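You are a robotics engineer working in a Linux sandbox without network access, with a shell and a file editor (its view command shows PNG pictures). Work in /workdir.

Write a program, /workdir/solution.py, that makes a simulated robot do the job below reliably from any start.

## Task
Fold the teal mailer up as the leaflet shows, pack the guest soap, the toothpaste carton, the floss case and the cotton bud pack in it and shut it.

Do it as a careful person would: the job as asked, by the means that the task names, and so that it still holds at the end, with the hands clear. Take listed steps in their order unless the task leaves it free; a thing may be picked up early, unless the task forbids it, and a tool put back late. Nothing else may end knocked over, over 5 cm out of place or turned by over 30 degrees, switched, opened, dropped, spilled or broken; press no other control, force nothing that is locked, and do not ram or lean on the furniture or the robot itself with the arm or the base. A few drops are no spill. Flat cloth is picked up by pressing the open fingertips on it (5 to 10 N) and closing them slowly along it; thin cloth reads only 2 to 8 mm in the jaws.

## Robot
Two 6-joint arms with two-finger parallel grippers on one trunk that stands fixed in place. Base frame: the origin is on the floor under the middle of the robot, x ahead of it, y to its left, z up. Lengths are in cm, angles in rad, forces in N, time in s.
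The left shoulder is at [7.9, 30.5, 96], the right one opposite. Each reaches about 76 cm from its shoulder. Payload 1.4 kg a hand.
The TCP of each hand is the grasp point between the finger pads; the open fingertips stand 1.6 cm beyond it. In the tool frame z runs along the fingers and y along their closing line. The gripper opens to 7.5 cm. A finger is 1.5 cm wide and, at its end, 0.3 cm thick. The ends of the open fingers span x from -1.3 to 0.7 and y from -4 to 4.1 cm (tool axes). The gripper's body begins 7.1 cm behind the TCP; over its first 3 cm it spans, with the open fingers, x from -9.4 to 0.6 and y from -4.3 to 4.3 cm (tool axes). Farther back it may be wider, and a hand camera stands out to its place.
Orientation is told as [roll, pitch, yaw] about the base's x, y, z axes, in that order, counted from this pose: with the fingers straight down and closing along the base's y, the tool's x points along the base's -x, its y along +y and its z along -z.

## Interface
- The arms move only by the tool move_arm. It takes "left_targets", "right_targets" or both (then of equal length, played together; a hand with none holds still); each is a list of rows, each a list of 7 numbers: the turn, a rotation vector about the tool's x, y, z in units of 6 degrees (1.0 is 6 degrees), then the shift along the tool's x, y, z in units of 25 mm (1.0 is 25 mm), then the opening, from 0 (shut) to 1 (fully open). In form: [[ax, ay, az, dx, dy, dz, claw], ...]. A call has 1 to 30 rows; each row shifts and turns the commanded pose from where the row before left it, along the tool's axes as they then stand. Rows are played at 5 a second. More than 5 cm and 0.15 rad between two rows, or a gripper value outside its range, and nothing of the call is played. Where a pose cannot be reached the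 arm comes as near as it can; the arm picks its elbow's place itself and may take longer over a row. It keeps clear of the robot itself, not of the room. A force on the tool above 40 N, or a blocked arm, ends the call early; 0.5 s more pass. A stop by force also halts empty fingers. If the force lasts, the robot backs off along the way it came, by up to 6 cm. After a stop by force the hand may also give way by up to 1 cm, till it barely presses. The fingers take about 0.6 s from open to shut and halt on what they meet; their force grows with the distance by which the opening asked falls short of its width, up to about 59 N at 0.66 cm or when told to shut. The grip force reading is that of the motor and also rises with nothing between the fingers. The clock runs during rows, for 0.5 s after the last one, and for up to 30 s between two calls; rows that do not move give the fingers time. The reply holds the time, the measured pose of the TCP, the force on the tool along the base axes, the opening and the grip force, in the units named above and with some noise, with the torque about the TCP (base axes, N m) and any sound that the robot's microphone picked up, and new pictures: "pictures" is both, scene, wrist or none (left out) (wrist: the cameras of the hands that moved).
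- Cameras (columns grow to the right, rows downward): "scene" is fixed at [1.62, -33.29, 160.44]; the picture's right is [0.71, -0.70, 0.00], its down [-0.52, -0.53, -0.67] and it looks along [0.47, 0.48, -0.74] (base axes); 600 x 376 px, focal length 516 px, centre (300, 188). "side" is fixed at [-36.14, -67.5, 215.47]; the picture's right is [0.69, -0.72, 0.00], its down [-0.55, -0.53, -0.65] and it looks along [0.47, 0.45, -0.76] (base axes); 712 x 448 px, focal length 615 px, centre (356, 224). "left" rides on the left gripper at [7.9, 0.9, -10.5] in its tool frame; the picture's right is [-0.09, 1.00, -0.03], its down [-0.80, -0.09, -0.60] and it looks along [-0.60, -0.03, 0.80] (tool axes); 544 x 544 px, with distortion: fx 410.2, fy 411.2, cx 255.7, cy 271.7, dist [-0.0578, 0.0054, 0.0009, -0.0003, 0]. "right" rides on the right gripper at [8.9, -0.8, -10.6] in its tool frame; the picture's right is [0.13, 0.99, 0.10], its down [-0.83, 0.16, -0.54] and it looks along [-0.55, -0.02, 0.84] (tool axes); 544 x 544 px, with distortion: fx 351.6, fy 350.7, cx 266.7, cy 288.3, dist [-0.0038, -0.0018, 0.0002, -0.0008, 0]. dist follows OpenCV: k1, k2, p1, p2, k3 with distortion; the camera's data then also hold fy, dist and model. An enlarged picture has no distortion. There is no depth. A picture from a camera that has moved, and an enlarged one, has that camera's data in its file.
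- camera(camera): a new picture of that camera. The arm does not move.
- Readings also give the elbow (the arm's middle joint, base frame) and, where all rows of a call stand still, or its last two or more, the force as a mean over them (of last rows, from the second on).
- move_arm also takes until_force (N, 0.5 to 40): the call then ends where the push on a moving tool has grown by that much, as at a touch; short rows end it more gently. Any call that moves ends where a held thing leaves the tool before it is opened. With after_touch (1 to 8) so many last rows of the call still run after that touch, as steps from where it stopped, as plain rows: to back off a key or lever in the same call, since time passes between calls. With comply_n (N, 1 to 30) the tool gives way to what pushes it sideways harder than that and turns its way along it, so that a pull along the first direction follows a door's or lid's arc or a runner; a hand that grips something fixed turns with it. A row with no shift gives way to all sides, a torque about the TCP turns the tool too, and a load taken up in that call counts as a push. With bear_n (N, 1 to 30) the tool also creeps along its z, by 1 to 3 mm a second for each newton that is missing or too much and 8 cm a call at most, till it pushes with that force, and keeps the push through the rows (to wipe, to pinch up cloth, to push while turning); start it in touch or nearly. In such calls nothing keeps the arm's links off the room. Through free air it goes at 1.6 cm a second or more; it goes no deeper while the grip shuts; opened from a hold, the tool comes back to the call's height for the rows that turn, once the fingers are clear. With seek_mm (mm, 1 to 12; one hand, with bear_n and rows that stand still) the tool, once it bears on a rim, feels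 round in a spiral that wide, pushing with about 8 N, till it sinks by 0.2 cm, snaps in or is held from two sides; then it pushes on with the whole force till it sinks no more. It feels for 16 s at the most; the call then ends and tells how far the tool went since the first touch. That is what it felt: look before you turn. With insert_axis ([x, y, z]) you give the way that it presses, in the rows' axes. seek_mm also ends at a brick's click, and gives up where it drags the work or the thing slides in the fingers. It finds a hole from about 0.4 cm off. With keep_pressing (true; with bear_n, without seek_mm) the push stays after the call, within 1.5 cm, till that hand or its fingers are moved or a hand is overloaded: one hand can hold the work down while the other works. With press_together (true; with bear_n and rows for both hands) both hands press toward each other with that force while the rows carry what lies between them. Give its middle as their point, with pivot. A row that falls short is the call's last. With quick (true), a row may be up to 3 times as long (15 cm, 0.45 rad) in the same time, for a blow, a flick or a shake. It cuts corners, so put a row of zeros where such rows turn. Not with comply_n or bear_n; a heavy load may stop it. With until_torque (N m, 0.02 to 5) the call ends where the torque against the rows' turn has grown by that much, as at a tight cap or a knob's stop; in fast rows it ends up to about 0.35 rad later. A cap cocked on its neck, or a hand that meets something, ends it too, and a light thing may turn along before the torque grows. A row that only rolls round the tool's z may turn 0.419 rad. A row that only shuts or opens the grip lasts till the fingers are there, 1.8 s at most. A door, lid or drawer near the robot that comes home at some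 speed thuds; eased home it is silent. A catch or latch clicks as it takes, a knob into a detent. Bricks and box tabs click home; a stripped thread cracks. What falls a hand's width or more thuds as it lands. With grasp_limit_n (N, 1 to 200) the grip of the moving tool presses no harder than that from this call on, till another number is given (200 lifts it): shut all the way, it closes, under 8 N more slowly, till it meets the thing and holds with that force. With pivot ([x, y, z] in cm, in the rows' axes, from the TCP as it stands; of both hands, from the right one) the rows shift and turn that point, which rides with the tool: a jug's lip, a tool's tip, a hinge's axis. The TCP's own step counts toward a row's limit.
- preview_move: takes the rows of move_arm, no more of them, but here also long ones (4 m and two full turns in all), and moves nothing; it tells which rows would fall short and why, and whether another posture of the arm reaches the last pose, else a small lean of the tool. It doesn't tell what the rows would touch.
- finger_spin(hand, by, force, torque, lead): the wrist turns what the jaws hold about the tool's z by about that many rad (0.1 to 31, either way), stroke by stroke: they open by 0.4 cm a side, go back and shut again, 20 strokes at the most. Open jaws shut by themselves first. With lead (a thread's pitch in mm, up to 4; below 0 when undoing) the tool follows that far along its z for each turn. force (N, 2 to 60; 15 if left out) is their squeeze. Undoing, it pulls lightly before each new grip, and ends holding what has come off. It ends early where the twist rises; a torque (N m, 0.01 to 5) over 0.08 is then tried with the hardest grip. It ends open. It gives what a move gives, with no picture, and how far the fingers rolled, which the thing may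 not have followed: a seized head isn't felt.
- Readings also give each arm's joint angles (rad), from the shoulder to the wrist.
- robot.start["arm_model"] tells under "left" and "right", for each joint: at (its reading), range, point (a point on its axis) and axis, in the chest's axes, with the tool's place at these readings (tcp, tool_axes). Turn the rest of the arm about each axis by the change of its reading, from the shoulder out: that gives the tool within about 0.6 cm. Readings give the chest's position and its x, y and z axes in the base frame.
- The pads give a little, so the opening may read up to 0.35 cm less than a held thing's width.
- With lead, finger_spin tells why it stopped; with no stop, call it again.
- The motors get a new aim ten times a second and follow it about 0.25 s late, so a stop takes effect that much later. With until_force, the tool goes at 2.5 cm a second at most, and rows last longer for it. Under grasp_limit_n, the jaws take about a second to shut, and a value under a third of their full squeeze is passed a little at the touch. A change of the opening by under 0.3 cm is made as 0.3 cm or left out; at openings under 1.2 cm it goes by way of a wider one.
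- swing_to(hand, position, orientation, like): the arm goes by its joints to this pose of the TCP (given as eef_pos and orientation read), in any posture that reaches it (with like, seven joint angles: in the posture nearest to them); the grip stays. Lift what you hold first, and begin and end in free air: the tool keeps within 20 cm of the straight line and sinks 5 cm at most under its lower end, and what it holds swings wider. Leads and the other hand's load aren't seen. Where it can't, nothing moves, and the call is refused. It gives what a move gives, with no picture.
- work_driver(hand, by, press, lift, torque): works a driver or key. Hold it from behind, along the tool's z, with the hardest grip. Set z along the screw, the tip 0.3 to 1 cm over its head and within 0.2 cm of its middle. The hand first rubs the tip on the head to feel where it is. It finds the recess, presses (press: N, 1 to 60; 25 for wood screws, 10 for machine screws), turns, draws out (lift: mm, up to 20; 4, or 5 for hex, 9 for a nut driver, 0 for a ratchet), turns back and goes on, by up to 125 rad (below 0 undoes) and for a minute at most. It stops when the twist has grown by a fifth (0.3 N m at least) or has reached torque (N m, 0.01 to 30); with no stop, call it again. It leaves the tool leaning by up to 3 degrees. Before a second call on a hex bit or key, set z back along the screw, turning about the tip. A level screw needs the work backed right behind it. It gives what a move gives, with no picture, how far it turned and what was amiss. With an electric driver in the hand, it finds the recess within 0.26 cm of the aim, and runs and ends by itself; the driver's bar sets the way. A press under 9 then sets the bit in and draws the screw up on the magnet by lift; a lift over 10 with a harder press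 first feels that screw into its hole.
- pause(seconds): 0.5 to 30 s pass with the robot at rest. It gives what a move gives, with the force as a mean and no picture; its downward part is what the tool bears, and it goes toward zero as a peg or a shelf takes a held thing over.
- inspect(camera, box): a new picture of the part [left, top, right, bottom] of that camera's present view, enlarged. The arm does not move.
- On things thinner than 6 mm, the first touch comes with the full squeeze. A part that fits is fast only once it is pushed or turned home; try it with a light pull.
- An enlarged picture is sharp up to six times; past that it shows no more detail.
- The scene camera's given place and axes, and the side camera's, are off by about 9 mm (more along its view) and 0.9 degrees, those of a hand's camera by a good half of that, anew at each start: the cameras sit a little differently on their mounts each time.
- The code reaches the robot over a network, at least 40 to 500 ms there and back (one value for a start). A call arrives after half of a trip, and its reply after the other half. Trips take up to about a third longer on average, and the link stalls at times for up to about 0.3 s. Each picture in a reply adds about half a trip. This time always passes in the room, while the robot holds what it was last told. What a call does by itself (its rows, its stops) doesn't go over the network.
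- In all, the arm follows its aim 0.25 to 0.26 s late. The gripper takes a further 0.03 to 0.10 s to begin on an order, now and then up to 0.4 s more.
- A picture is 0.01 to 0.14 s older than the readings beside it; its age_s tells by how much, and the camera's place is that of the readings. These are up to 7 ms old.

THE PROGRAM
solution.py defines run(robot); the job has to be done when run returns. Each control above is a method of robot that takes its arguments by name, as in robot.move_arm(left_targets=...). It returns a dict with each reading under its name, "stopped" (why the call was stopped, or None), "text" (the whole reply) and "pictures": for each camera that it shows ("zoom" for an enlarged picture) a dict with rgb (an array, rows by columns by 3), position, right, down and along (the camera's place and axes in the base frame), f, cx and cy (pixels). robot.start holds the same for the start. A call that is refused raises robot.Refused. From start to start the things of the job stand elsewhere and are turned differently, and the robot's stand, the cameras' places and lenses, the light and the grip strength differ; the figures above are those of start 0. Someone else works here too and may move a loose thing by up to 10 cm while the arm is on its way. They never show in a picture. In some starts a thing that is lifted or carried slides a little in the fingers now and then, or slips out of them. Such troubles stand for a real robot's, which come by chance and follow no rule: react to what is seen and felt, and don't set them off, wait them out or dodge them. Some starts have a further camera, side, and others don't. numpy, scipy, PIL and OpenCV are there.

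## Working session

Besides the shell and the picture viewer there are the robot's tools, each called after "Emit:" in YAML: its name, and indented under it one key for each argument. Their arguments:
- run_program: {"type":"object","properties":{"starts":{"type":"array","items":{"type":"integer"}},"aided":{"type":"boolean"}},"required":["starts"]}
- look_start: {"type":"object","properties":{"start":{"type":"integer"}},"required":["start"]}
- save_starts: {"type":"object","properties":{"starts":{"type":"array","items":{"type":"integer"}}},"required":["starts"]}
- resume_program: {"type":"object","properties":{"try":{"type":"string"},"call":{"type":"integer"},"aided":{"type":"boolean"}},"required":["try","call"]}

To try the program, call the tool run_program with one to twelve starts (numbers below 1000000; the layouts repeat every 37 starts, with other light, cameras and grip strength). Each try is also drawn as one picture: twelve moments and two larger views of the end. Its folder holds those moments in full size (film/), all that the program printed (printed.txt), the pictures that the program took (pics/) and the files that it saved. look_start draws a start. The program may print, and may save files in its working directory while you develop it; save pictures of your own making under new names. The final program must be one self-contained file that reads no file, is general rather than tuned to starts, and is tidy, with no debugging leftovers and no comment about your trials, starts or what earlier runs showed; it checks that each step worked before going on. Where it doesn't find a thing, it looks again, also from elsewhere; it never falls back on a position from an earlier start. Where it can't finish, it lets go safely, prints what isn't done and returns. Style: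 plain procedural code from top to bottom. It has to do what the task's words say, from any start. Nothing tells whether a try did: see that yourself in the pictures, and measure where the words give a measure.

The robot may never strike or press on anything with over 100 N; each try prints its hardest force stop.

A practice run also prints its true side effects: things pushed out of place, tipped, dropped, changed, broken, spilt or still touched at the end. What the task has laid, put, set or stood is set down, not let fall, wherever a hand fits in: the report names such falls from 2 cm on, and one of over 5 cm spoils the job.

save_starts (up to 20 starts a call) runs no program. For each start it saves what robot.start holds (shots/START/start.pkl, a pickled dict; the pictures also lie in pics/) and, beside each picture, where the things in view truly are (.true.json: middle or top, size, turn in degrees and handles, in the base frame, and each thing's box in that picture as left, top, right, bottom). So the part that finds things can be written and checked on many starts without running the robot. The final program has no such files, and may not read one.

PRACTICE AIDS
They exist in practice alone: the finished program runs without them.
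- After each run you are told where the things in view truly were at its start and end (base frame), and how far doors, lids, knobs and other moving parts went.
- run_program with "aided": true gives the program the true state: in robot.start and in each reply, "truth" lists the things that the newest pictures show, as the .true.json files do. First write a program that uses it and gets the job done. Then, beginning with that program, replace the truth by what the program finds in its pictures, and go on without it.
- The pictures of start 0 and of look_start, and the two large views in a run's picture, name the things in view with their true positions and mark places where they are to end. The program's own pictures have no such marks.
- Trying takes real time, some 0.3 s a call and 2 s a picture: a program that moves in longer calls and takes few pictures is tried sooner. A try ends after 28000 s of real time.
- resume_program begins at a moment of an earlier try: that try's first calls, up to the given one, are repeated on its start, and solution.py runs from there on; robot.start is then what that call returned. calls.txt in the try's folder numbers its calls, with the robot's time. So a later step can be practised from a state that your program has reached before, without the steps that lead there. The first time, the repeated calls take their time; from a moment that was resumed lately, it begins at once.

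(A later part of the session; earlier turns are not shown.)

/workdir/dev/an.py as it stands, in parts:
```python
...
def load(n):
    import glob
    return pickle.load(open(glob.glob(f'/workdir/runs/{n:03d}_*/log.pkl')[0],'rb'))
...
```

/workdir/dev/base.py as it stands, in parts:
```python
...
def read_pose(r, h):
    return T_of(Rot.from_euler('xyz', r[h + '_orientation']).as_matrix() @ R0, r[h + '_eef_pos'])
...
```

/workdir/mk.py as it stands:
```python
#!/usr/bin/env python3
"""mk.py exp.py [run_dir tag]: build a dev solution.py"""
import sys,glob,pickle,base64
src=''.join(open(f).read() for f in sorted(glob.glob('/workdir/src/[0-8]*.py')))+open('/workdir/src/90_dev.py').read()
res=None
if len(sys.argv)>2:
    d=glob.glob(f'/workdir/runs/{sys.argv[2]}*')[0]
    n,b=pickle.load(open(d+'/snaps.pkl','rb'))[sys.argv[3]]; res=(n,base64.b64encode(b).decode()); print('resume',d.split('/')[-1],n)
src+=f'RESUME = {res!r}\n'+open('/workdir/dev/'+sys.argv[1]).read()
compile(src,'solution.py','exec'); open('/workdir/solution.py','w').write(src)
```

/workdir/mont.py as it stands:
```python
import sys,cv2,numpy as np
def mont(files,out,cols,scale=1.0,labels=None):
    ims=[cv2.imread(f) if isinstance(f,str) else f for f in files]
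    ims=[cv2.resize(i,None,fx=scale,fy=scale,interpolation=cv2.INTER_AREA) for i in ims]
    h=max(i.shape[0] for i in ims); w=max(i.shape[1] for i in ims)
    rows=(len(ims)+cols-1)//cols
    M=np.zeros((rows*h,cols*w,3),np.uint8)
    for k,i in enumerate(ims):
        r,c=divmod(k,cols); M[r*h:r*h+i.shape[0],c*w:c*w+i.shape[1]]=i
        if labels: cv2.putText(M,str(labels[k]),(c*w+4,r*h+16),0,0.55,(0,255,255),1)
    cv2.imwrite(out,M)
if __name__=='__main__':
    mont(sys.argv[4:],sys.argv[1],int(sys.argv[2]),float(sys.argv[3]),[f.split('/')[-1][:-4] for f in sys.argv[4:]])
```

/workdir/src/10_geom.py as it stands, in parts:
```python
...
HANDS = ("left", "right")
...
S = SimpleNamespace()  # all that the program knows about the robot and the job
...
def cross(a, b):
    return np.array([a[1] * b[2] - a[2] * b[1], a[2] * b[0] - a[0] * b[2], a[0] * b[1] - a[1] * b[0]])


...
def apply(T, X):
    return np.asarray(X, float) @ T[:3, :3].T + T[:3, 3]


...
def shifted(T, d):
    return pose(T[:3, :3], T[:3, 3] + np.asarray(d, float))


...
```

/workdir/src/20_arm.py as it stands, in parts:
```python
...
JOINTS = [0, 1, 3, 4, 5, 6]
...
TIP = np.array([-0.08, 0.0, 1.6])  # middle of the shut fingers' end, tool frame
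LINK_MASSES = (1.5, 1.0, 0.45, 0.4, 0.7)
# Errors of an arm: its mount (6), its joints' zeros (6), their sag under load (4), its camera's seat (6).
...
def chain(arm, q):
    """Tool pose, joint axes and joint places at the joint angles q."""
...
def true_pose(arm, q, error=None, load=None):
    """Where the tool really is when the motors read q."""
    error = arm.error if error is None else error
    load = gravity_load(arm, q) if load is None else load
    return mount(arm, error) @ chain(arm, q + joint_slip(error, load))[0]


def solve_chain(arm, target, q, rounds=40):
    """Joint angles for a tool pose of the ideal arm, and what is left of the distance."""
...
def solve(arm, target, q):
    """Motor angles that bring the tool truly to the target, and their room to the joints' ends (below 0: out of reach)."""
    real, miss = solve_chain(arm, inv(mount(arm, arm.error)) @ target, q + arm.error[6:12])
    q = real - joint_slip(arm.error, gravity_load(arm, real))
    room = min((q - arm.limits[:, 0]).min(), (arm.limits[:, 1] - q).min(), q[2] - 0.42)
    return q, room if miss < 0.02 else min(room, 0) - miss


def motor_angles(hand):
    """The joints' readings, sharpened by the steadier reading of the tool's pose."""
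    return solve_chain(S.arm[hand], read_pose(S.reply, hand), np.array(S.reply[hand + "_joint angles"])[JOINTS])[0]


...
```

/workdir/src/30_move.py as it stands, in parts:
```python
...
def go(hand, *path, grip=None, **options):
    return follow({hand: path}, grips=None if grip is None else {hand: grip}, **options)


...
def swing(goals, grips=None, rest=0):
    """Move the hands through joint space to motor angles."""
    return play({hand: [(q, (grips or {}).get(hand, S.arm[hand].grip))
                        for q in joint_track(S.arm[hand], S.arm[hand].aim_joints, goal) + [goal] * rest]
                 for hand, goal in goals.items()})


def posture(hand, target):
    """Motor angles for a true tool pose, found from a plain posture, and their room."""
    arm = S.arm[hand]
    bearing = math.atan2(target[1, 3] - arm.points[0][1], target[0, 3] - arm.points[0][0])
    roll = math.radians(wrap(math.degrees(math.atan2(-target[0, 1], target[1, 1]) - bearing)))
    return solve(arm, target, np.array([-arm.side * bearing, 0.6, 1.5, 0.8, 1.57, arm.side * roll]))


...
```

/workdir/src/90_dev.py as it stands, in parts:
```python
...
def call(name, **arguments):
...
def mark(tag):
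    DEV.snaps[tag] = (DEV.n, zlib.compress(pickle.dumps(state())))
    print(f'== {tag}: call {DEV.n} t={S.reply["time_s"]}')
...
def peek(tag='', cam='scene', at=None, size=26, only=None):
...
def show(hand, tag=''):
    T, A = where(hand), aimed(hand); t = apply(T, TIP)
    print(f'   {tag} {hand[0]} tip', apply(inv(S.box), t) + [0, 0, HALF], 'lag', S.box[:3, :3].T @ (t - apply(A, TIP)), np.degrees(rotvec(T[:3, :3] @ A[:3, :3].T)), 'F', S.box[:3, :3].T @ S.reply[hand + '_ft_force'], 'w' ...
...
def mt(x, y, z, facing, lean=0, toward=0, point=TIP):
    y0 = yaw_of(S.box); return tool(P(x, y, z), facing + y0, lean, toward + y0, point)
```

```bash
cd /workdir && cat src/40_see.py src/50_model.py src/90_dev.py
```

```text
# ---------------------------------------------------------------- cameras

def camera_pose(picture):
    return pose(orthonormal(np.array([picture["right"], picture["down"], picture["along"]]).T), picture["position"])


def project(lens, camera, X):
    c = (np.asarray(X, float) - camera[:3, 3]) @ camera[:3, :3]
    z = np.maximum(c[..., 2], 0.5)
    x, y = c[..., 0] / z, c[..., 1] / z
    if lens.get("dist") is not None:
        k1, k2, p1, p2, k3 = lens["dist"]
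        r2 = np.minimum(x * x + y * y, 2.0)
        d = 1 + r2 * (k1 + r2 * (k2 + r2 * k3))
        x, y = x * d + 2 * p1 * x * y + p2 * (r2 + 2 * x * x), y * d + p1 * (r2 + 2 * y * y) + 2 * p2 * x * y
    return np.stack([lens["f"] * x + lens["cx"] - 0.5, lens.get("fy", lens["f"]) * y + lens["cy"] - 0.5], -1)


def hand_hulls(opening):
    """Corner points of the convex pieces of a gripper, in its tool frame."""
    cuts = [(1.6, -0.7, 0.22), (-1.0, -3.1, 0.65), (-3.5, -5.5, 1.55), (-5.3, -9.4, 2.3), (-6.6, -9.4, 2.3)]
    hulls = [[(x, s * (opening / 2 + y), z) for z, back, thick in pair for x in (back, 0.6) for y in (0, thick)]
             for s in (1, -1) for pair in zip(cuts, cuts[1:])]
    hulls.append([(x, y, z) for x in (-9.4, 0.7) for y in (-4.4, 4.4) for z in (-6.2, -9.5)])
    return [np.array(hull, float) for hull in hulls]


def cover(lens, camera, hulls, grow):
    """Mask of what some convex pieces cover in a picture."""
    mask = np.zeros(lens["rgb"].shape[:2], np.uint8)
    for hull in hulls:
        if ((hull - camera[:3, 3]) @ camera[:3, 2]).max() > 1:
            cv2.fillConvexPoly(mask, cv2.convexHull(np.clip(project(lens, camera, hull), -9999, 9999).astype(np.int32)), 1)
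    return cv2.dilate(mask, np.ones((2 * grow + 1, 2 * grow + 1), np.uint8)) > 0


def smooth(rgb, sigma):
    return cv2.GaussianBlur(rgb.astype(np.float32), (0, 0), sigma)


def teal_mask(rgb):
    r, g, b = cv2.split(smooth(rgb, 1.0))
    return (g - r > 0.17 * (g + r) + 2) & (b < 1.35 * g) & (b > 0.6 * g)


def sample(image, uv, outside=0.0):
    return map_coordinates(image, [uv[..., 1], uv[..., 0]], order=1, cval=outside)


def find_steps(image, uv, normals, reach):
    """Places near uv where the image falls most steeply along the normals, and by how much."""
    t = np.arange(-reach - 1, reach + 1.01, 0.5)
    values = sample(image, uv[:, None] + t[None, :, None] * normals[:, None], np.nan)
    fall, t = np.nan_to_num(values[:, :-4] - values[:, 4:]), t[2:-2]
    best = np.argmax(fall * (1 - 0.3 * (t / reach) ** 2), 1)
    i, k = np.clip(best, 1, len(t) - 2), np.arange(len(uv))
    a, b, c = fall[k, i - 1], fall[k, i], fall[k, i + 1]
    shift = t[i] + 0.25 * np.clip((a - c) / np.minimum(a - 2 * b + c, -1e-6), -2, 2)
    return uv + shift[:, None] * normals, np.where(best == i, b, 0)


def edge_normals(lens, camera, X, along, outward):
    uv = project(lens, camera, X)
    tangent = project(lens, camera, X + 0.05 * along) - uv
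    normals = np.c_[tangent[:, 1], -tangent[:, 0]] / (np.linalg.norm(tangent, axis=1)[:, None] + 1e-9)
    return uv, normals * np.sign(np.sum(normals * (project(lens, camera, X + 0.05 * outward) - uv), 1))[:, None]


def hidden(mask, uv):
    return sample(mask.astype(np.float32), uv, 1.0) > 0.01


# ---------------------------------------------------------------- the mailer
# Its frame lies in the middle of the floor panel: x to its right, y to its back, z up.

HALF = 0.15  # half the board's thickness


def mirrored(points):
    return points + [(-x, y) for x, y in points[::-1]]


def cut_panels():
    """For each panel: its parent, a point of its crease, the way it extends from there, and its outline when flat."""
    panels = {
        "floor": (None, (0, 0), (0, 1), mirrored([(10.33, -5.9), (10.33, 5.9)])),
        "front": ("floor", (0, -5.9), (0, -1), mirrored([(0.55, -11.05), (0.95, -11.45), (1.1, -12.0), (10.12, -12.0), (10.12, -5.9)])),
        "back": ("floor", (0, 5.9), (0, 1), mirrored([(10.12, 5.9), (10.12, 12.0)])),
        "lid": ("back", (0, 12.0), (0, 1), mirrored([(9.34, 12.0), (9.34, 23.53)])),
        "flap": ("lid", (0, 23.45), (0, 1), mirrored([(8.82, 23.45), (8.82, 26.8), (8.65, 27.64), (8.18, 28.36), (7.46, 28.83), (6.62, 29.0)]))}
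    ear = [(9.98, 6.23), (15.17, 6.23), (15.59, 6.64), (15.59, 10.24), (13.1, 11.62), (9.98, 11.85)]
    wing = [(9.2, 12.28), (9.95, 12.38), (11.0, 12.86), (12.0, 13.68), (12.85, 14.65), (13.7, 15.85), (14.49, 17.17), (14.49, 21.0), (9.2, 22.9)]
    for side, s in (("right ", 1), ("left ", -1)):
        for name, parent, crease, outline in (
                ("front ear", "front", 9.98, [(x, -y) for x, y in ear]), ("back ear", "back", 9.98, ear),
                ("outer", "floor", 10.33, [(10.33, -6.04), (16.58, -6.04), (16.58, 6.04), (10.33, 6.04)]),
                ("rim", side + "outer", 16.42, [(16.42, -5.66), (17.1, -5.64), (17.1, 5.64), (16.42, 5.66)]),
                ("inner", side + "rim", 17.1, [(17.1, -5.64), (23.16, -5.34), (23.16, 5.34), (17.1, 5.64)]),
                ("wing", "lid", 9.2, wing)):
            panels[side + name] = (parent, (s * crease, 0), (s, 0), [(s * x, y) for x, y in outline])
    return {name: SimpleNamespace(parent=parent, crease=np.array([*crease, 0.0]), way=np.array([*way, 0.0]), outline=np.array(outline, float))
            for name, (parent, crease, way, outline) in panels.items()}


PANELS = cut_panels()


def panel_poses(box, angles):
    """For each panel, the pose that takes its flat coordinates to the base frame."""
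    poses = {}
    for name, panel in PANELS.items():
        R = turn(cross(panel.way, UP), angles.get(name, 0.0))
        poses[name] = poses[panel.parent] @ pose(R, panel.crease - R @ panel.crease) if panel.parent else box
    return poses


def border(outline, gap=0.5):
    """Points along an outline, with the outward direction at each."""
    sign = np.sign(np.sum(outline[:, 0] * np.roll(outline[:, 1], -1) - outline[:, 1] * np.roll(outline[:, 0], -1)))
    points, normals = [], []
    for a, b in zip(outline, np.roll(outline, -1, 0)):
        count = max(1, int(np.linalg.norm(b - a) / gap))
        points += [(*(a + (i + 0.5) / count * (b - a)), 0.0) for i in range(count)]
        normals += [sign * unit([b[1] - a[1], a[0] - b[0], 0])] * count
    return np.array(points), np.array(normals)


def within(outline, point):
    return cv2.pointPolygonTest(outline.astype(np.float32), (float(point[0]), float(point[1])), False) >= 0


def blank_border():
    points, normals = map(np.concatenate, zip(*[border(panel.outline) for panel in PANELS.values()]))
    free = np.array([not any(within(panel.outline, p) for panel in PANELS.values()) for p in points + 0.6 * normals])
    tab = (np.abs(points[:, 0]) > 23) & (np.abs(np.abs(points[:, 1]) - 3.1) < 1.4)
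    return points[free & ~tab] + HALF * UP, normals[free & ~tab]


BLANK, BLANK_OUT = blank_border()


# ---------------------------------------------------------------- dev harness
import pickle, base64, zlib, traceback, os
np.set_printoptions(precision=2, suppress=True, linewidth=200)
DEV = SimpleNamespace(n=0, log=[], snaps={})
SHORT = {'front wall': 'front', 'back wall': 'back', 'tuck flap': 'flap', 'lid': 'lid'}
for _s in ('left ', 'right '):
    SHORT.update({_s + a: _s + b for a, b in (('front ear', 'front ear'), ('back ear', 'back ear'), ('outer wall', 'outer'), ('wall top', 'rim'), ('inner wall', 'inner'), ('lid wing', 'wing'))})
def _slim(o):
    if isinstance(o, dict): return {k: (np.zeros(v.shape, np.uint8) if k == 'rgb' else _slim(v)) for k, v in o.items()}
    if isinstance(o, SimpleNamespace): return SimpleNamespace(**_slim(vars(o)))
    if isinstance(o, list): return [_slim(v) for v in o]
    return o
def state(): return _slim({k: v for k, v in vars(S).items() if k != 'robot'})
def call(name, **arguments):
    DEV.n += 1
    reply = getattr(S.robot, name)(**arguments)
    if "left_eef_pos" in reply:
        S.reply = reply
        if reply['stopped'] or any('reach' in k for k in reply): print('  !!', DEV.n, reply['stopped'], [str(reply[k])[:200] for k in reply if 'reach' in k])
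        extra = [f'{k}: {reply[k]}' for k in reply if any(w in k for w in ('sound', 'hear', 'microphone'))]
        if extra: print('  ~~', DEV.n, extra)
    e = dict(n=DEV.n, name=name, reply=reply if not reply.get('pictures') else dict(reply), last={k: v for k, v in S.reply.items() if k != 'pictures'})
    if reply.get('pictures'):
        e['state'] = {k: v for k, v in state().items() if k != 'reply'}
        e['reply']['pictures'] = {c: dict(p, rgb=None, png=cv2.imencode('.png', p['rgb'])[1]) for c, p in reply['pictures'].items()}
    DEV.log.append(e); DEV.last = reply
    return reply
def mark(tag):
    DEV.snaps[tag] = (DEV.n, zlib.compress(pickle.dumps(state())))
    print(f'== {tag}: call {DEV.n} t={S.reply["time_s"]}')
def truth(r=None):
    r = r or DEV.last
    t = r.get('truth') or []
    m = [x for x in t if x['name'] == 'teal mailer']
    return (m[0] if m else None), {SHORT[x['name'][12:]]: x['now'] for x in t if 'now' in x}
def peek(tag='', cam='scene', at=None, size=26, only=None):
    if cam in S.fixed:
        fx = S.fixed[cam]; p = fx.picture; H, W = p['rgb'].shape[:2]
        c = apply(S.box, (0, 3, 3) if at is None else at)
        u = project(p, fx.pose, c); r = p['f'] * size / np.linalg.norm(c - fx.pose[:3, 3])
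        box = [int(max(0, u[0] - r)), int(max(0, u[1] - r * H / W)), int(min(W, u[0] + r)), int(min(H, u[1] + r * H / W))]
        r = call('inspect', camera=cam, box=box)
    else: r = call('camera', camera=cam)
    m, a = truth(r); DEV.log[-1]['tag'] = tag
    print(f'[{DEV.n}] {tag}', m and (m['centre'], m['yaw'], m['tilt']), {k: v for k, v in a.items() if abs(v) > 1.5 or k in (only or ())})
    return m, a
def show(hand, tag=''):
    T, A = where(hand), aimed(hand); t = apply(T, TIP)
    print(f'   {tag} {hand[0]} tip', apply(inv(S.box), t) + [0, 0, HALF], 'lag', S.box[:3, :3].T @ (t - apply(A, TIP)), np.degrees(rotvec(T[:3, :3] @ A[:3, :3].T)), 'F', S.box[:3, :3].T @ S.reply[hand + '_ft_force'], 'w', width(hand))
def run(robot):
    try:
        if RESUME:
            DEV.n = RESUME[0]; vars(S).update(pickle.loads(zlib.decompress(base64.b64decode(RESUME[1])))); S.robot = robot
            if 'left_eef_pos' in robot.start: S.reply = robot.start
            DEV.last = robot.start
        main(robot)
    except Exception:
        print(traceback.format_exc()[-1500:])
    finally:
        pickle.dump(DEV.log, open('log.pkl', 'wb')); pickle.dump(DEV.snaps, open('snaps.pkl', 'wb'))
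def P(x, y, z): return apply(S.box, (x, y, z - HALF))
def mt(x, y, z, facing, lean=0, toward=0, point=TIP):
    y0 = yaw_of(S.box); return tool(P(x, y, z), facing + y0, lean, toward + y0, point)
```

```bash
cd /workdir && cat src/60_calib.py && cat dev/pics.py && ls -t dev | head -5
```

```text
# ---------------------------------------------------------------- the flat blank as a calibration target

def shift_scores(image, inside, outside, shifts):
    return (sample(image, inside[None] + shifts[:, None]) - sample(image, outside[None] + shifts[:, None])).sum(1)


def fit_blank(picture, camera, blocked, search):
    """Pose of a camera in the flat blank's frame, refined from a guess that may be some pixels off, and its covariance."""
    r, g, _ = cv2.split(smooth(picture["rgb"], 0.7))
    teal, along = teal_mask(picture["rgb"]), np.cross(UP, BLANK_OUT)
    if (teal & ~blocked).sum() < 800:
        return None
    level = np.median((g - r)[teal])
    if search:
        vote = cv2.GaussianBlur(np.where(blocked, 0, np.where(teal, 1, -1)).astype(np.float32), (0, 0), 2)
        shifts = np.array([(a, b) for a in range(-search, search + 1, 4) for b in range(-search, search + 1, 4)])
        guesses = []
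        for roll in (-6, -3, 0, 3, 6):
            rolled = camera @ pose(turn(UP, roll))
            uv, n = edge_normals(picture, rolled, BLANK[::2], along[::2], BLANK_OUT[::2])
            scores = shift_scores(vote, uv - 7 * n, uv + 7 * n, shifts)
            du, dv = shifts[scores.argmax()] / picture["f"]
            guesses.append((scores.max(), rolled @ pose(rot([dv, -du, 0]))))
        camera = max(guesses, key=lambda guess: guess[0])[1]
    guess, prior = camera, np.diag([0.3] * 3 + [120.0] * 3)
    for reach in (16, 12, 8, 6, 4, 3, 3):
        uv, n = edge_normals(picture, camera, BLANK, along, BLANK_OUT)
        found, fall = find_steps(g - r, uv, n, reach)
        seen = ~hidden(blocked, found) & (apply(inv(camera), BLANK)[:, 2] > 3)
        k = seen & (fall > 0.2 * level)
        if k.sum() < 40:
            return None
        for _ in range(3):
            miss = np.sum((project(picture, camera, BLANK[k]) - found[k]) * n[k], 1)
            J = np.array([np.sum((project(picture, camera @ nudge(e), BLANK[k]) - found[k]) * n[k], 1) - miss
                          for e in np.eye(6) * 1e-4]).T / 1e-4
            weight = 1 / (1 + (5 * miss / reach) ** 2)
            information = J.T @ (J * weight[:, None]) + prior
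            camera = camera @ nudge(-np.linalg.solve(information, J.T @ (weight * miss) + prior @ offset(inv(guess) @ camera)))
    good = (np.abs(miss) < 0.8).sum()
    if good < 40 or good < 0.55 * seen.sum():
        return None
    return camera, 0.5 * np.linalg.inv(information), good


def top_view(picture, camera, image, height, corner, size, cell):
    """An image of a camera as it lies on a level plane; x runs along the rows, y along the columns."""
    x, y = np.meshgrid(corner[0] + cell * np.arange(size[0]), corner[1] + cell * np.arange(size[1]), indexing="ij")
    uv = project(picture, camera, np.stack([x, y, np.full_like(x, height)], -1)).astype(np.float32)
    return cv2.remap(image, uv[..., 0], uv[..., 1], cv2.INTER_LINEAR)


def search_blank(picture, camera, height):
    """Rough pose of the flat blank in a picture of a fixed camera."""
    cell, corner, half = 0.6, np.array([-20.0, -85.0]), 56
    vote = top_view(picture, camera, np.where(teal_mask(picture["rgb"]), 1, -0.6).astype(np.float32), height, corner, (230, 284), cell)
    best = -np.inf, None
    for yaw in range(0, 360, 3):
        shape = np.zeros((2 * half + 1, 2 * half + 1), np.uint8)
        for panel in PANELS.values():
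            cv2.fillPoly(shape, [np.round((panel.outline @ turn(UP, yaw)[:2, :2].T)[:, ::-1] / cell + half).astype(np.int32)], 1)
        halo = cv2.dilate(shape, np.ones((9, 9), np.uint8))
        scores = cv2.matchTemplate(vote, 2.0 * shape.astype(np.float32) - halo, cv2.TM_CCORR)
        if scores.max() > best[0]:
            x, y = corner + cell * (np.array(np.unravel_index(scores.argmax(), scores.shape)) + half)
            best = scores.max(), upright(x, y, height, yaw)
    return best[1]


def finger_edges():
    """Points on the open fingertips' outline as the hand's camera sees it, with the edges' directions."""
    points, along, outward = [], [], []
    for s in (1, -1):
        corners = np.array([(0.55, s * 4.39, -1.0), (0.55, s * 3.97, 1.6), (0.55, s * 3.75, 1.6), (-0.7, s * 3.75, 1.6), (-3.1, s * 3.75, -1.0)])
        for a, b, out, places in zip(corners, corners[1:], ((0, s, 0), (1, 0, 1), (0, -s, 0), (0, -s, 0)),
                                     (np.linspace(0.3, 0.92, 8), np.linspace(0.25, 0.65, 5), np.linspace(0.25, 0.85, 5), np.linspace(0.1, 0.6, 4))):
            points += [a + t * (b - a) for t in places]
            along += [unit(b - a)] * len(places)
            outward += [unit(out)] * len(places)
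    return np.array(points), np.array(along), np.array(outward)


def find_fingertips(arm, pictures):
    """Match the open fingertips' outline, which stays dark in all of a hand's pictures."""
    gray = smooth(np.max([p["rgb"].max(2) for p in pictures], 0), 0.6)
    points, along, outward = finger_edges()
    uv, normals = edge_normals(pictures[0], arm.seat, points, along, outward)
    shifts = np.array([(a, b) for a in range(-45, 46) for b in range(-45, 46)], float)
    dark = -np.log(np.minimum(gray, 2.2 * np.median(sample(gray, uv + (0, 70) - 12 * normals))) + 5)
    found, fall = np.zeros_like(uv), np.zeros(len(uv))
    for finger in (points[:, 1] > 0, points[:, 1] < 0):
        u, n = uv[finger], normals[finger]
        shift = shifts[shift_scores(dark, u - 2 * n, u + 2 * n, shifts).argmax()]
        found[finger], fall[finger] = find_steps(-gray, u + shift, n, 3)
    arm.tips = points[fall > 4], found[fall > 4], normals[fall > 4]


def arm_misfit(arm, error, places):
    """How badly a set of errors explains what the hand's camera saw."""
    seat = arm.seat @ nudge(error[16:])
    misfit = [(error - ERROR_MEAN) / ERROR_SPREAD]
    for view in arm.views:
        predicted = inv(places[view.place]) @ true_pose(arm, view.joints, error, view.load) @ seat
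        misfit.append(view.weight @ offset(inv(view.camera) @ predicted))
    if arm.tips is not None:
        points, found, normals = arm.tips
        misfit.append(np.sum((project(arm.lens, seat, points) - found) * normals, 1))
    return np.concatenate(misfit)


def calibrate():
    """Fit both arms' errors, the table's height and each place at which the blank was seen."""
    count, size = len(S.places), len(ERROR_MEAN)
    before = np.array([(T[0, 3], T[1, 3], yaw_of(T)) for T in S.places])

    def unpack(x):
        return [upright(a, b, x[-1], yaw) for a, b, yaw in x[2 * size:-1].reshape(count, 3)]

    def misfit(x):
        places = unpack(x)
        return np.concatenate([arm_misfit(S.arm[hand], x[i * size:(i + 1) * size], places) for i, hand in enumerate(HANDS)]
                              + [(x[2 * size:-1] - before.ravel()) / 5, [(x[-1] - S.rough_height) / 1.0]])

    x = np.concatenate([S.arm[hand].error for hand in HANDS] + [before.ravel(), [S.places[-1][2, 3]]])
    scale = np.concatenate([ERROR_SPREAD, ERROR_SPREAD, np.ones(3 * count + 1)])
    for robust in (False, True):
        x = least_squares(misfit, x, x_scale=scale, loss="soft_l1" if robust else "linear", f_scale=2.0, max_nfev=5).x
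    for i, hand in enumerate(HANDS):
        S.arm[hand].error = x[i * size:(i + 1) * size]
    S.places = unpack(x)
    S.box, S.table = S.places[-1], x[-1] - HALF
    for fixed in S.fixed.values():
        if fixed.in_blank is not None:
            fixed.pose = S.places[fixed.place] @ fixed.in_blank


def hand_camera(hand):
    arm = S.arm[hand]
    return where(hand) @ arm.seat @ nudge(arm.error[16:])


def shoot(name):
    return call("camera", camera=name)["pictures"][name]


def view_blank(hand, search):
    """Take a picture of the flat blank with a hand's camera and keep what it tells of the arm."""
    arm, picture = S.arm[hand], shoot(hand)
    blocked = cover(picture, arm.seat, hand_hulls(width(hand)), 16)
    fit = fit_blank(picture, inv(S.places[-1]) @ hand_camera(hand), blocked, search)
    if fit is not None:
        joints = motor_angles(hand)
        covariance = fit[1] + np.diag([0.06 ** 2] * 3 + [math.radians(0.12) ** 2] * 3)
        arm.views.append(SimpleNamespace(camera=fit[0], weight=np.linalg.cholesky(np.linalg.inv(covariance)).T,
                                         joints=joints, load=gravity_load(arm, joints), place=len(S.places) - 1))
    return picture


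def park_joints(hand):
    side = S.arm[hand].side
    return posture(hand, tool((30, 44 * side, 97), 20 * side))[0]


def park(*hands, grip=1.0):
    swing({hand: park_joints(hand) for hand in hands}, {hand: grip for hand in hands})


def find_blank():
    """Find the flat blank in the fixed cameras, which also tells how these truly stand."""
    found = []
    for name, fixed in S.fixed.items():
        picture = shoot(name)
        fixed.picture = picture
        guess = search_blank(picture, fixed.pose, S.rough_height)
        fit = fit_blank(picture, inv(guess) @ fixed.pose, np.zeros(picture["rgb"].shape[:2], bool), 0)
        if fit is not None:
            fixed.in_blank, fixed.place = fit[0], len(S.places)
            found.append((fit[2], guess))
    if not found:
        return False
    S.places.append(max(found, key=lambda f: f[0])[1])
    S.box = S.places[-1]
    return True


def viewing_postures(hand, count, rng):
    """Varied postures from which a hand's camera sees much of the blank."""
    arm, centre, candidates = S.arm[hand], apply(S.box, (0, 6, 0)), []
    bearing = math.degrees(math.atan2(centre[1] - arm.points[0][1], centre[0] - arm.points[0][0]))
    border_points = apply(S.box, BLANK[::4])
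    for _ in range(1500):
        R = tool((0, 0, 0), bearing + rng.uniform(-95, 95), rng.uniform(0, 50), bearing + rng.uniform(-110, 110))[:3, :3]
        eye = centre + np.r_[rng.uniform(-9, 9, 2), 0] - rng.uniform(26, 46) * (R @ unit([-0.35, 0, 0.94]))
        T = pose(R, eye - R @ arm.seat[:3, 3])
        uv = project(arm.lens, T @ arm.seat, border_points)
        visible = np.mean((uv.min(1) > 10) & (uv[:, 0] < 534) & (uv[:, 1] < 290))
        if T[2, 3] > centre[2] + 11 and 22 < T[0, 3] < 50 and T[1, 3] * arm.side > -12 and visible > 0.5:
            q, room = posture(hand, T)
            if room > 0.1:
                candidates.append(q)
                if len(candidates) >= 8 * count:
                    break
    chosen = []
    while candidates and len(chosen) < count:
        known = chosen + [view.joints for view in arm.views] or [arm.aim_joints]
        chosen.append(candidates.pop(int(np.argmax([min(np.linalg.norm((q - k) * (2, 1, 1, 1, 1, 0.6)) for k in known) for q in candidates]))))
    ordered = [arm.aim_joints]
    while chosen:
        ordered.append(chosen.pop(int(np.argmin([np.abs(q - ordered[-1]).max() for q in chosen]))))
    return ordered[1:]


def survey(count):
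    """Look at the flat blank from several postures of each arm, and calibrate the arms on it."""
    rng = np.random.default_rng(len(S.places))
    for hand in HANDS:
        arm, pictures = S.arm[hand], []
        for q in viewing_postures(hand, count, rng):
            swing({hand: q}, {hand: 1.0}, rest=2)
            pictures.append(view_blank(hand, 24 if arm.tips is not None else 56))
        if arm.tips is None and pictures:
            find_fingertips(arm, pictures)
        park(hand)
    calibrate()


def begin(robot):
    start = robot.start
    S.robot, S.reply, S.halt = robot, start, None
    S.arm = {hand: new_arm(start, hand) for hand in HANDS}
    for hand, arm in S.arm.items():
        arm.lens = start["pictures"][hand]
        arm.seat = inv(arm.aim) @ camera_pose(arm.lens)
    S.fixed = {name: SimpleNamespace(pose=camera_pose(picture), stated=camera_pose(picture), in_blank=None)
               for name, picture in start["pictures"].items() if name not in HANDS}
    S.places, S.rough_height = [], 74.0


import sys,glob,pickle,cv2,numpy as np
sys.path.insert(0,'/workdir')
from mont import mont
d=sorted(glob.glob(f'/workdir/runs/{sys.argv[1]}*'))[-1]; L=pickle.load(open(d+'/log.pkl','rb'))
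cols=int(sys.argv[2]) if len(sys.argv)>2 else 4; sc=float(sys.argv[3]) if len(sys.argv)>3 else 0.7
sel=[int(a) for a in sys.argv[4:]]
ims=[];lab=[]
for e in L:
    for c,p in (e['reply'].get('pictures') or {}).items():
        if len(sel)==2 and not sel[0]<=e['n']<=sel[1]: continue
        if len(sel) not in(0,2) and e['n'] not in sel: continue
        if not sel and 'tag' not in e: continue
        im=cv2.imdecode(p['png'],1)[...,::-1].astype(np.float32); im=np.clip(im*min(2.2,215/np.percentile(im,98)),0,255).astype(np.uint8)
        ims.append(np.ascontiguousarray(im)); lab.append(f"{e['n']} {e.get('tag',c)}")
mont(ims,'/workdir/m.png',cols,sc,lab)
x2.py
pics.py
x1.py
a6.py
a5.py
```

```bash
cd /workdir && cat dev/x2.py && cat runs/009_start2/printed.txt | tail -60
```

```text
def main(robot):
    H = lambda z: mt(2, -8.5, z, 90, 30, 0)
    swing({'left': posture('left', H(6))[0]}, {'left': 0.0}); go('left', H(1), pace=1); go('left', H(-2.0), pace=0.4); show('left', 'hold')
    mark('held')
    first = True
    for lean, pre, g in ((30, 1.5, 0), (10, 1.5, 0), (0, 1.5, 0), (45, 1.5, 0), (45, 1.5, 0.4), (58, 1.5, 0.6), (20, 0.9, 0)):
        pt = np.array([-0.08, 0, 1.6]) if g == 0 else np.array([-0.08, -(g * 3.75 + 0.1), 1.6])
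        F = lambda x, z: mt(x, -8.9, z, 90, lean, 180, pt)
        if first: swing({'right': posture('right', F(17, 6))[0]}, {'right': 0.0}); first = False
        print('---', lean, pre, g)
        go('right', F(17.5, 3), grip=g); go('right', F(17, 0.8), pace=1); go('right', F(17, -0.1), pace=0.3)
        go('right', F(15.9 - pre, -0.1), pace=0.3); show('right', 'pushed')
        go('right', F(15.9 - pre, 1.0), pace=0.2); show('right', 'up1')
        go('right', F(15.7 - pre, 2.0), pace=0.2); show('right', 'up2'); peek(f'{lean} {pre} {g}', at=(12, -8, 2), size=10, only=['right front ear'])
        go('right', F(17.5, 2), pace=1); 
    peek('end')
   hold l tip [ 2.95 -8.01  0.36] lag [0.94 0.48 2.36] [-2.96 -0.23 -0.33] F [-1.69 -1.29  7.5 ] w 0.0
== held: call 48 t=89.4
--- 30 1.5 0
   pushed r tip [16.49 -8.58  0.22] lag [2.09 0.33 0.32] [-3.38 -0.49 -1.05] F [ 8.6  -1.87  7.2 ] w 0.0
   up1 r tip [16.49 -8.56  0.32] lag [ 2.09  0.35 -0.68] [-3.99 -0.73 -0.79] F [5.81 1.52 0.2 ] w 0.0
   up2 r tip [14.6  -8.96  1.62] lag [ 0.4  -0.06 -0.38] [-1.3  -0.13  0.01] F [-1.07  2.07 -1.3 ] w 0.0
[56] 30 1.5 0 ([44.5, -0.8, 73.8], -86.0, 0) {'right front ear': 0.2}
--- 10 1.5 0
   pushed r tip [16.54 -8.87  0.15] lag [2.14 0.03 0.25] [-3.75 -0.21 -0.24] F [5.81 0.02 5.3 ] w 0.0
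   up1 r tip [16.57 -8.85  0.39] lag [ 2.17  0.05 -0.61] [-3.75 -0.21 -0.24] F [4.16 0.73 0.  ] w 0.0
   up2 r tip [16.42 -8.87  1.39] lag [ 2.21  0.03 -0.61] [-4.25 -0.45 -0.02] F [ 3.87  0.95 -0.3 ] w 0.0
[64] 10 1.5 0 ([44.5, -0.8, 73.8], -86.0, 0) {'right front ear': 12.3}
--- 0 1.5 0
   pushed r tip [16.61 -8.88  0.19] lag [2.21 0.02 0.29] [-3.87 -0.35  0.21] F [ 4.54 -1.    2.6 ] w 0.0
   up1 r tip [16.61 -8.86  0.61] lag [ 2.21  0.04 -0.39] [-4.12 -0.27  0.21] F [ 3.03  0.3  -2.2 ] w 0.0
   up2 r tip [16.42 -8.87  1.64] lag [ 2.21  0.04 -0.36] [-4.   -0.37  0.21] F [4.72 1.69 0.7 ] w 0.0
[72] 0 1.5 0 ([44.5, -0.8, 73.8], -86.0, 0) {'right front ear': 14.9}
--- 45 1.5 0
   pushed r tip [16.26 -8.31  0.25] lag [1.86 0.6  0.35] [-2.07 -0.1  -1.7 ] F [9.42 1.48 5.4 ] w 0.0
   up1 r tip [16.23 -8.47  0.35] lag [ 1.83  0.44 -0.66] [-3.01 -0.49 -1.34] F [ 8.18  0.96 -0.4 ] w 0.0
   up2 r tip [14.53 -8.9   1.56] lag [ 0.33  0.   -0.44] [-1.32 -0.09  0.07] F [-0.35  0.82 -0.8 ] w 0.0
[80] 45 1.5 0 ([44.6, -0.6, 73.8], -86.0, 0) {'right front ear': 1.2}
--- 45 1.5 0.4
   pushed r tip [14.97 -8.41  1.36] lag [1.7  0.5  0.33] [-2.24  0.16 -1.66] F [ 9.11 -1.6   6.9 ] w 3.01
   up1 r tip [15.01 -8.44  1.45] lag [ 1.74  0.47 -0.69] [-3.09 -0.45 -1.31] F [6.22 1.59 0.  ] w 3.04
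   up2 r tip [14.9  -8.46  2.26] lag [ 1.83  0.44 -0.87] [-3.9  -1.06 -0.85] F [6.36 0.68 0.9 ] w 3.04
[88] 45 1.5 0.4 ([44.6, -0.6, 73.8], -86.0, 0) {'right front ear': 9.7}
--- 58 1.5 0.6
   pushed r tip [14.77 -8.71  2.5 ] lag [1.61 0.19 0.6 ] [-1.24  1.36 -2.12] F [10.97 -0.82  5.7 ] w 4.51
   up1 r tip [14.71 -8.75  2.54] lag [ 1.56  0.16 -0.46] [-2.79  0.64 -1.45] F [5.2  1.36 0.2 ] w 4.51
   up2 r tip [13.36 -9.01  3.69] lag [ 0.41 -0.11 -0.3 ] [-1.24  0.15 -0.01] F [0.05 0.7  0.2 ] w 4.51
[96] 58 1.5 0.6 ([44.6, -0.6, 73.8], -86.0, 0) {'right front ear': 0.3}
--- 20 0.9 0
   pushed r tip [16.37 -8.99  0.22] lag [ 1.37 -0.08  0.32] [-1.64  0.41 -0.64] F [ 4.08 -0.37  3.7 ] w 0.0
   up1 r tip [16.36 -8.97  0.64] lag [ 1.36 -0.07 -0.36] [-2.13  0.18 -0.47] F [ 3.67 -0.54 -1.4 ] w 0.0
   up2 r tip [15.32 -9.21  1.82] lag [ 0.52 -0.3  -0.18] [-1.04  0.31  0.07] F [ 0.87 -0.56  0.1 ] w 0.0
[104] 20 0.9 0 ([44.6, -0.6, 73.8], -86.0, 0) {'right front ear': 1.3}
[106] end ([44.6, -0.6, 73.8], -86.0, 0) {}
```

View /workdir/start0/pics/000_scene.png

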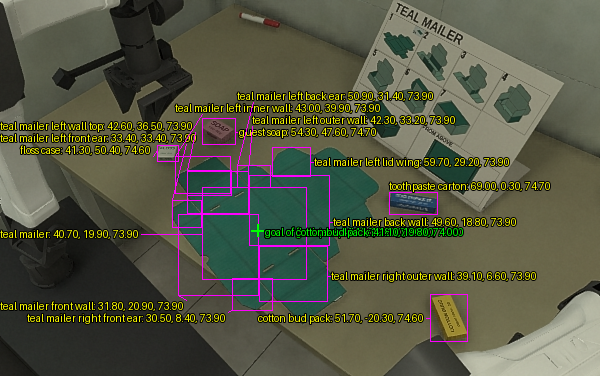

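```bash
cd /workdir && cat dev/base.py | head -40; cat > dev/k1.py <<'EOF'
import sys,glob,pickle,numpy as np
src=''.join(open(f).read() for f in sorted(glob.glob('/workdir/src/[0-8]*.py')))
exec(src)
np.set_printoptions(precision=3,suppress=True,linewidth=200)
rows={h:[] for h in HANDS}
for d in ('007_start2','008_start2','009_start2'):
    L=pickle.load(open(f'/workdir/runs/{d}/log.pkl','rb'))
    for e in L:
        if 'state' not in e: continue
        st=e['state']; r=e['last']
        for h in HANDS:
            arm=st['arm'][h]
            q=solve_chain(arm,read_pose(r,h),np.array(r[h+'_joint angles'])[JOINTS])[0]
            T,axes,pts=chain(arm,q)
            F=np.array(r[h+'_ft_force']);M=np.array(r[h+'_moment'])
            tau=np.array([a@(np.cross((T[:3,3]-p)/100,F)+M) for a,p in zip(axes,pts)])
            rows[h].append(np.r_[q-arm.aim_joints,tau])
for h in HANDS:
    A=np.array(rows[h]);print(h,len(A))
    for j in range(6):
        k,b=np.polyfit(A[:,j],A[:,6+j],1); print(j,round(k,1),round(b,3),'res',np.std(A[:,6+j]-k*A[:,j]-b).round(3),'lag deg range',np.degrees([A[:,j].min(),np.median(np.abs(A[:,j])),A[:,j].max()]))
EOF
python3 dev/k1.py
```

```text
import numpy as np, cv2, pickle, time
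from scipy.spatial.transform import Rotation as Rot
np.set_printoptions(precision=2, suppress=True, linewidth=200)
R0 = np.diag([-1.0, 1.0, -1.0])
def T_of(R, p):
    T = np.eye(4); T[:3, :3] = R; T[:3, 3] = p; return T
def rv(v): return Rot.from_rotvec(v).as_matrix()
def Rx(d): return rv([np.radians(d), 0, 0])
def Ry(d): return rv([0, np.radians(d), 0])
def Rz(d): return rv([0, 0, np.radians(d)])
def logR(R): return Rot.from_matrix(R).as_rotvec()
def read_pose(r, h):
    return T_of(Rot.from_euler('xyz', r[h + '_orientation']).as_matrix() @ R0, r[h + '_eef_pos'])
JI = [0, 1, 3, 4, 5, 6]
class Kin:
    def __init__(s, start, h):
        m = start['arm_model'][h]
        C = T_of(np.array(start['chest axes']).T, start['chest position'])
        s.at = np.array(m['at'])[JI]; s.rng = np.array(m['range'])[JI]
        s.pt = np.array(m['point'])[JI] @ C[:3, :3].T + C[:3, 3]
        ax = np.array(m['axis'])[JI] @ C[:3, :3].T; s.ax = ax / np.linalg.norm(ax, axis=1)[:, None]
        u, _, vt = np.linalg.svd(np.array(m['tool_axes']).T)
        s.M = C @ T_of(u @ vt, m['tcp'])
    def fk(s, q, jac=False):
        T = np.eye(4); A = []; P = []
        for i in range(6):
            A.append(T[:3, :3] @ s.ax[i]); P.append(T[:3, :3] @ s.pt[i] + T[:3, 3])
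            R = rv(s.ax[i] * (q[i] - s.at[i])); T = T @ T_of(R, s.pt[i] - R @ s.pt[i])
        T = T @ s.M
        if not jac: return T
        A = np.array(A); P = np.array(P)
        return T, np.r_[np.cross(A, T[:3, 3] - P).T, A.T], P
    def ik(s, Tg, q0, n=60):
        q = np.array(q0, float); W = np.array([1, 1, 1, 20, 20, 20.])
        for _ in range(n):
            T, J, _P = s.fk(q, True)
            e = np.r_[Tg[:3, 3] - T[:3, 3], logR(Tg[:3, :3] @ T[:3, :3].T)] * W
            if np.linalg.norm(e) < 1e-3: break
            J = J * W[:, None]
            dq = np.linalg.solve(J.T @ J + 0.5 * np.eye(6), J.T @ e)
left 40
0 52.6 0.05 res 0.202 lag deg range [-0.535  0.102  0.388]
1 56.7 0.139 res 0.459 lag deg range [-2.336  0.515  0.526]
2 46.5 0.234 res 0.317 lag deg range [-0.716  0.433  1.239]
3 6.5 0.132 res 0.206 lag deg range [-0.664  0.517  1.065]
4 11.8 -0.023 res 0.095 lag deg range [-2.612  0.503  0.571]
5 3.3 0.02 res 0.036 lag deg range [-0.45   0.206  0.44 ]
right 40
0 65.4 0.042 res 0.225 lag deg range [-1.586  0.092  0.253]
1 0.8 0.004 res 0.18 lag deg range [-0.892  0.199  0.414]
2 9.1 -0.012 res 0.378 lag deg range [-0.578  0.167  0.954]
3 -1.1 0.017 res 0.255 lag deg range [-0.676  0.179  0.735]
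4 11.1 -0.042 res 0.143 lag deg range [-0.552  0.43   4.118]
5 9.6 0.015 res 0.034 lag deg range [-1.472  0.18   0.539]
```

```bash
cd /workdir && python3 - <<'EOF'
import re
s=open('src/90_dev.py').read()
s=s.replace("last={k: v for k, v in S.reply.items() if k != 'pictures'})","last={k: v for k, v in S.reply.items() if k != 'pictures'}, aim={h: a.aim_joints for h, a in S.arm.items()})")
open('src/90_dev.py','w').write(s)
s=open('src/20_arm.py').read()
s=s.replace("LINK_MASSES =","STIFFNESS = np.array([80.0, 80.0, 80.0, 10.0, 10.0, 10.0])  # of the joints, N m a radian\nLINK_MASSES =")
s=s.replace("def motor_angles(hand):",'''def bearing_on(hand, target, force, point=TIP):
    """The pose to aim at so that a point of the tool, held up at the target, pushes with a force."""
    arm = S.arm[hand]
    q = solve(arm, target, arm.aim_joints)[0]
    T, axes, points = chain(arm, q)
    return true_pose(arm, q + np.cross(axes, apply(T, point) - points) @ np.asarray(force, float) / 100 / STIFFNESS)


def motor_angles(hand):''')
open('src/20_arm.py','w').write(s)
EOF
cat > dev/x3.py <<'EOF'
def hold(hand, T, force=8):
    swing({hand: posture(hand, shifted(T, (0, 0, 6)))[0]}, {hand: 0.0}); go(hand, shifted(T, (0, 0, 1)), pace=1); go(hand, T, pace=0.4)
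    go(hand, bearing_on(hand, T, (0, 0, -force)), pace=0.4); show(hand, 'hold')
def main(robot):
    hold('left', mt(-5, -8.5, 0.3, 90))
    mark('held')
    F = lambda x, z: mt(x, -8.6, z, 90)
    swing({'right': posture('right', F(17, 6))[0]}, {'right': 0.0})
    E = 'right front ear'; look = lambda t: peek(t, at=(12, -8, 2), size=10, only=[E])[1].get(E, 0)
    rest = 0
    for th in (45, 70, 90, 110, 135, 160):
        print('---', th)
        if rest < 25:
            go('right', F(17.5, 3)); go('right', F(17, 0.8), pace=1); go('right', F(17, -0.1), pace=0.3)
            go('right', F(14.4, -0.1), pace=0.3); go('right', F(14.4, 2.2), pace=0.2)
        else:
            go('right', F(17.5, 8)); go('right', F(17, 1.5)); go('right', F(14.4, 2.2), pace=0.5)
        c, s = math.cos(math.radians(th)), math.sin(math.radians(th))
        if th < 85: go('right', F(9.98 + 5.6 * c + 0.5, 2.8), pace=0.4)
        else:
            go('right', F(12, 4), pace=0.4)
            go('right', *[F(9.98 + 4.5 * math.cos(a) + 0.35 * math.sin(a), 0.15 + 4.5 * math.sin(a) - 0.15 * math.cos(a)) for a in np.radians(np.linspace(85, th, 6))], pace=0.5)
        show('right', 'at'); look(f'{th} held')
        if th > 95: go('right', *[F(9.98 + 4.5 * math.cos(a) + 0.35 * math.sin(a), 0.15 + 4.5 * math.sin(a)) for a in np.radians(np.linspace(th, 85, 6))], pace=1)
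        go('right', F(17.5, 3), pace=1); rest = look(f'{th} free')
        if th in (90, 160):
            call('pause', seconds=20); rest = look(f'{th} later')
    show('left')
EOF
./mk.py x3.py 007 cal
```

```text
resume 007_start2 45
```

Emit:
resume_program:
  try: "007_start2"
  call: 45
  aided: true

```text
start 2: the program ran to its end; ended at 229 s after 70 calls; force stops 0; side effects: kit box front is still touched; picture: runs/010_start2/film.png
truly, at the start (base frame, cm): teal mailer middle [44.3, 0.1, 73.8], turned -86.0 degrees; guest soap middle [57.4, 19.9, 74.6], turned 105.0 degrees; teal mailer inside top [44.7, 0.2, 73.9], turned -86.0 degrees; toothpaste carton middle [43.6, 29.6, 74.6], turned 152.0 degrees; floss case middle [37.9, -30.4, 74.5], turned 31.0 degrees; cotton bud pack middle [35.0, -24.1, 74.5], turned -172.0 degrees; teal mailer left front ear middle [34.6, 12.1, 73.8], turned to -0.0 degrees (shut 90.0, open 0.0); teal mailer front wall middle [35.4, -0.5, 73.8], turned to 0.0 degrees (shut 90.0, open 0.0); teal mailer right front ear middle [36.3, -13.0, 73.8], turned to -0.0 degrees (shut 90.0, open 0.0); teal mailer left outer wall middle [43.3, 13.5, 73.8], turned to -0.0 degrees (shut 90.0, open 0.0); teal mailer left wall top middle [43.1, 16.9, 73.8], turned to 0.0 degrees (shut 90.0, open 0.0); teal mailer left inner wall middle [42.9, 20.2, 73.8], turned to 0.0 degrees (shut 90.0, open 0.0); teal mailer right outer wall middle [45.2, -13.2, 73.8], turned to -0.0 degrees (shut 90.0, open 0.0); teal mailer right wall top middle [45.4, -16.6, 73.8], turned to 0.0 degrees (shut 90.0, open 0.0); teal mailer right inner wall middle [45.6, -19.9, 73.8], turned to 0.0 degrees (shut 90.0, open 0.0); teal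 mailer left back ear middle [52.2, 13.3, 73.8], turned to 0.0 degrees (shut 90.0, open 0.0)
truly, at the end (base frame, cm): teal mailer middle [44.2, 0.2, 73.8], turned -86.0 degrees; guest soap middle [57.4, 19.9, 74.6], turned 105.0 degrees; teal mailer inside top [44.6, 0.2, 73.9], turned -86.0 degrees; toothpaste carton middle [43.6, 29.6, 74.6], turned 152.0 degrees; floss case middle [37.9, -30.4, 74.5], turned 31.0 degrees; cotton bud pack middle [35.0, -24.1, 74.5], turned -172.0 degrees; teal mailer front wall middle [35.3, -0.3, 73.8], turned to -0.0 degrees (shut 90.0, open 0.0); teal mailer right front ear middle [36.2, -12.3, 75.5], turned to 39.9 degrees (shut 90.0, open 0.0); teal mailer left front ear middle [34.6, 12.3, 73.8], turned to 0.0 degrees (shut 90.0, open 0.0); teal mailer right wall top middle [45.3, -16.5, 73.8], turned to -0.0 degrees (shut 90.0, open 0.0); teal mailer right inner wall middle [45.5, -19.9, 73.8], turned to 0.0 degrees (shut 90.0, open 0.0); teal mailer right outer wall middle [45.1, -13.2, 73.8], turned to -0.0 degrees (shut 90.0, open 0.0); teal mailer left outer wall middle [43.4, 13.6, 73.8], turned to 0.0 degrees (shut 90.0, open 0.0); teal mailer left wall top middle [43.2, 17.0, 73.8], turned to -0.0 degrees (shut 90.0, open 0.0); teal mailer left inner wall middle [43.0, 20.3, 73.8], turned to 0.0 degrees (shut 90.0, open 0.0); teal mailer right back ear middle [53.8, -11.8, 73.8], turned to 0.0 degrees (shut 90.0, open 0.0)
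truly, parts that move: teal mailer left front ear turns from 90 (shut) to 0 (open) degrees: -0 at the start, -0 to -0 on the way, 0 at the end; teal mailer front wall turns from 90 (shut) to 0 (open) degrees: 0 at the start, 0 to 0 on the way, -0 at the end; teal mailer right front ear turns from 90 (shut) to 0 (open) degrees: -0 at the start, -0 to 99.6 on the way, 39.9 at the end; teal mailer left outer wall turns from 90 (shut) to 0 (open) degrees: -0 at the start, -0 to -0 on the way, 0 at the end; teal mailer left wall top turns from 90 (shut) to 0 (open) degrees: 0 at the start, 0 to 0 on the way, -0 at the end; teal mailer left inner wall turns from 90 (shut) to 0 (open) degrees: 0 at the start, 0 to 0 on the way, 0 at the end; teal mailer right outer wall turns from 90 (shut) to 0 (open) degrees: -0 at the start, -0 to -0 on the way, -0 at the end; teal mailer right wall top turns from 90 (shut) to 0 (open) degrees: 0 at the start, 0 to 0 on the way, -0 at the end
   hold l tip [-4.97 -8.35  0.31] lag [0.61 0.27 1.89] [-1.34 -0.29 -0.17] F [-1.06 -0.93  9.  ] w 0.0
== held: call 49 t=89.1
--- 45
   at r tip [14.77 -8.67  2.48] lag [ 0.33 -0.06 -0.32] [-0.8  -0.06  0.22] F [ 0.47 -0.43 -0.8 ] w 0.0
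[57] 45 held ([44.3, 0.1, 73.8], -86.0, 0) {'right front ear': 0.0}
[59] 45 free ([44.3, 0.1, 73.8], -86.0, 0) {'right front ear': 0.0}
--- 70
   at r tip [12.72 -8.47  2.68] lag [ 0.32  0.14 -0.12] [-0.59 -0.41  0.11] F [ 0.14 -0.91  0.2 ] w 0.0
[66] 70 held ([44.3, 0.1, 73.8], -86.0, 0) {'right front ear': 0.0}
[68] 70 free ([44.3, 0.1, 73.8], -86.0, 0) {'right front ear': 0.0}
--- 90
   at r tip [10.55 -8.39  4.54] lag [ 0.22  0.22 -0.11] [-0.6  -0.4   0.06] F [ 0.21 -1.42 -0.4 ] w 0.0
[76] 90 held ([44.3, 0.1, 73.8], -86.0, 0) {'right front ear': 0.0}
[78] 90 free ([44.3, 0.1, 73.8], -86.0, 0) {'right front ear': 0.0}
[80] 90 later ([44.3, 0.1, 73.8], -86.0, 0) {'right front ear': 0.0}
--- 110
   at r tip [ 8.84 -8.32  4.42] lag [ 0.07  0.29 -0.01] [ 0.   -0.43  0.01] F [ 0.32 -1.22  0.3 ] w 0.0
[88] 110 held ([44.3, 0.1, 73.8], -86.0, 0) {'right front ear': 0.0}
[91] 110 free ([44.3, 0.1, 73.8], -86.0, 0) {'right front ear': 0.0}
--- 135
  !! 98 None ['row 10 (row 10: the arm would meet the other arm; short by 0.4 cm and 0.0 rad)']
   at r tip [ 8.73 -8.13  4.44] lag [0. 0. 0.] [0. 0. 0.] F [ 0.13 -1.11 -0.2 ] w 0.0
[99] 135 held ([44.3, 0.2, 73.8], -86.0, 0) {'right front ear': 0.0}
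  !! 100 None ['row 1 (row 1: the arm would meet the other arm; short by 0.7 cm and 0.0 rad)']
[102] 135 free ([44.3, 0.2, 73.8], -86.0, 0) {'right front ear': 0.0}
--- 160
  !! 109 None ['row 9 (row 9: the arm would meet the other arm; short by 0.4 cm and 0.0 rad)']
   at r tip [ 9.29 -8.84  5.71] lag [0. 0. 0.] [0. 0. 0.] F [ 0.92 -1.26  4.2 ] w 0.0
[110] 160 held ([44.2, 0.2, 73.8], -86.0, 0) {'right front ear': 98.8}
  !! 111 None ['row 1 (row 1: the arm would meet the other arm; short by 0.9 cm and 0.0 rad)']
[113] 160 free ([44.2, 0.2, 73.8], -86.0, 0) {'right front ear': 39.9}
[115] 160 later ([44.2, 0.2, 73.8], -86.0, 0) {'right front ear': 39.9}
    l tip [-5.03 -8.39  0.31] lag [0.54 0.24 1.89] [-1.12 -0.28 -0.17] F [-0.97  0.46  8.4 ] w 0.0
```

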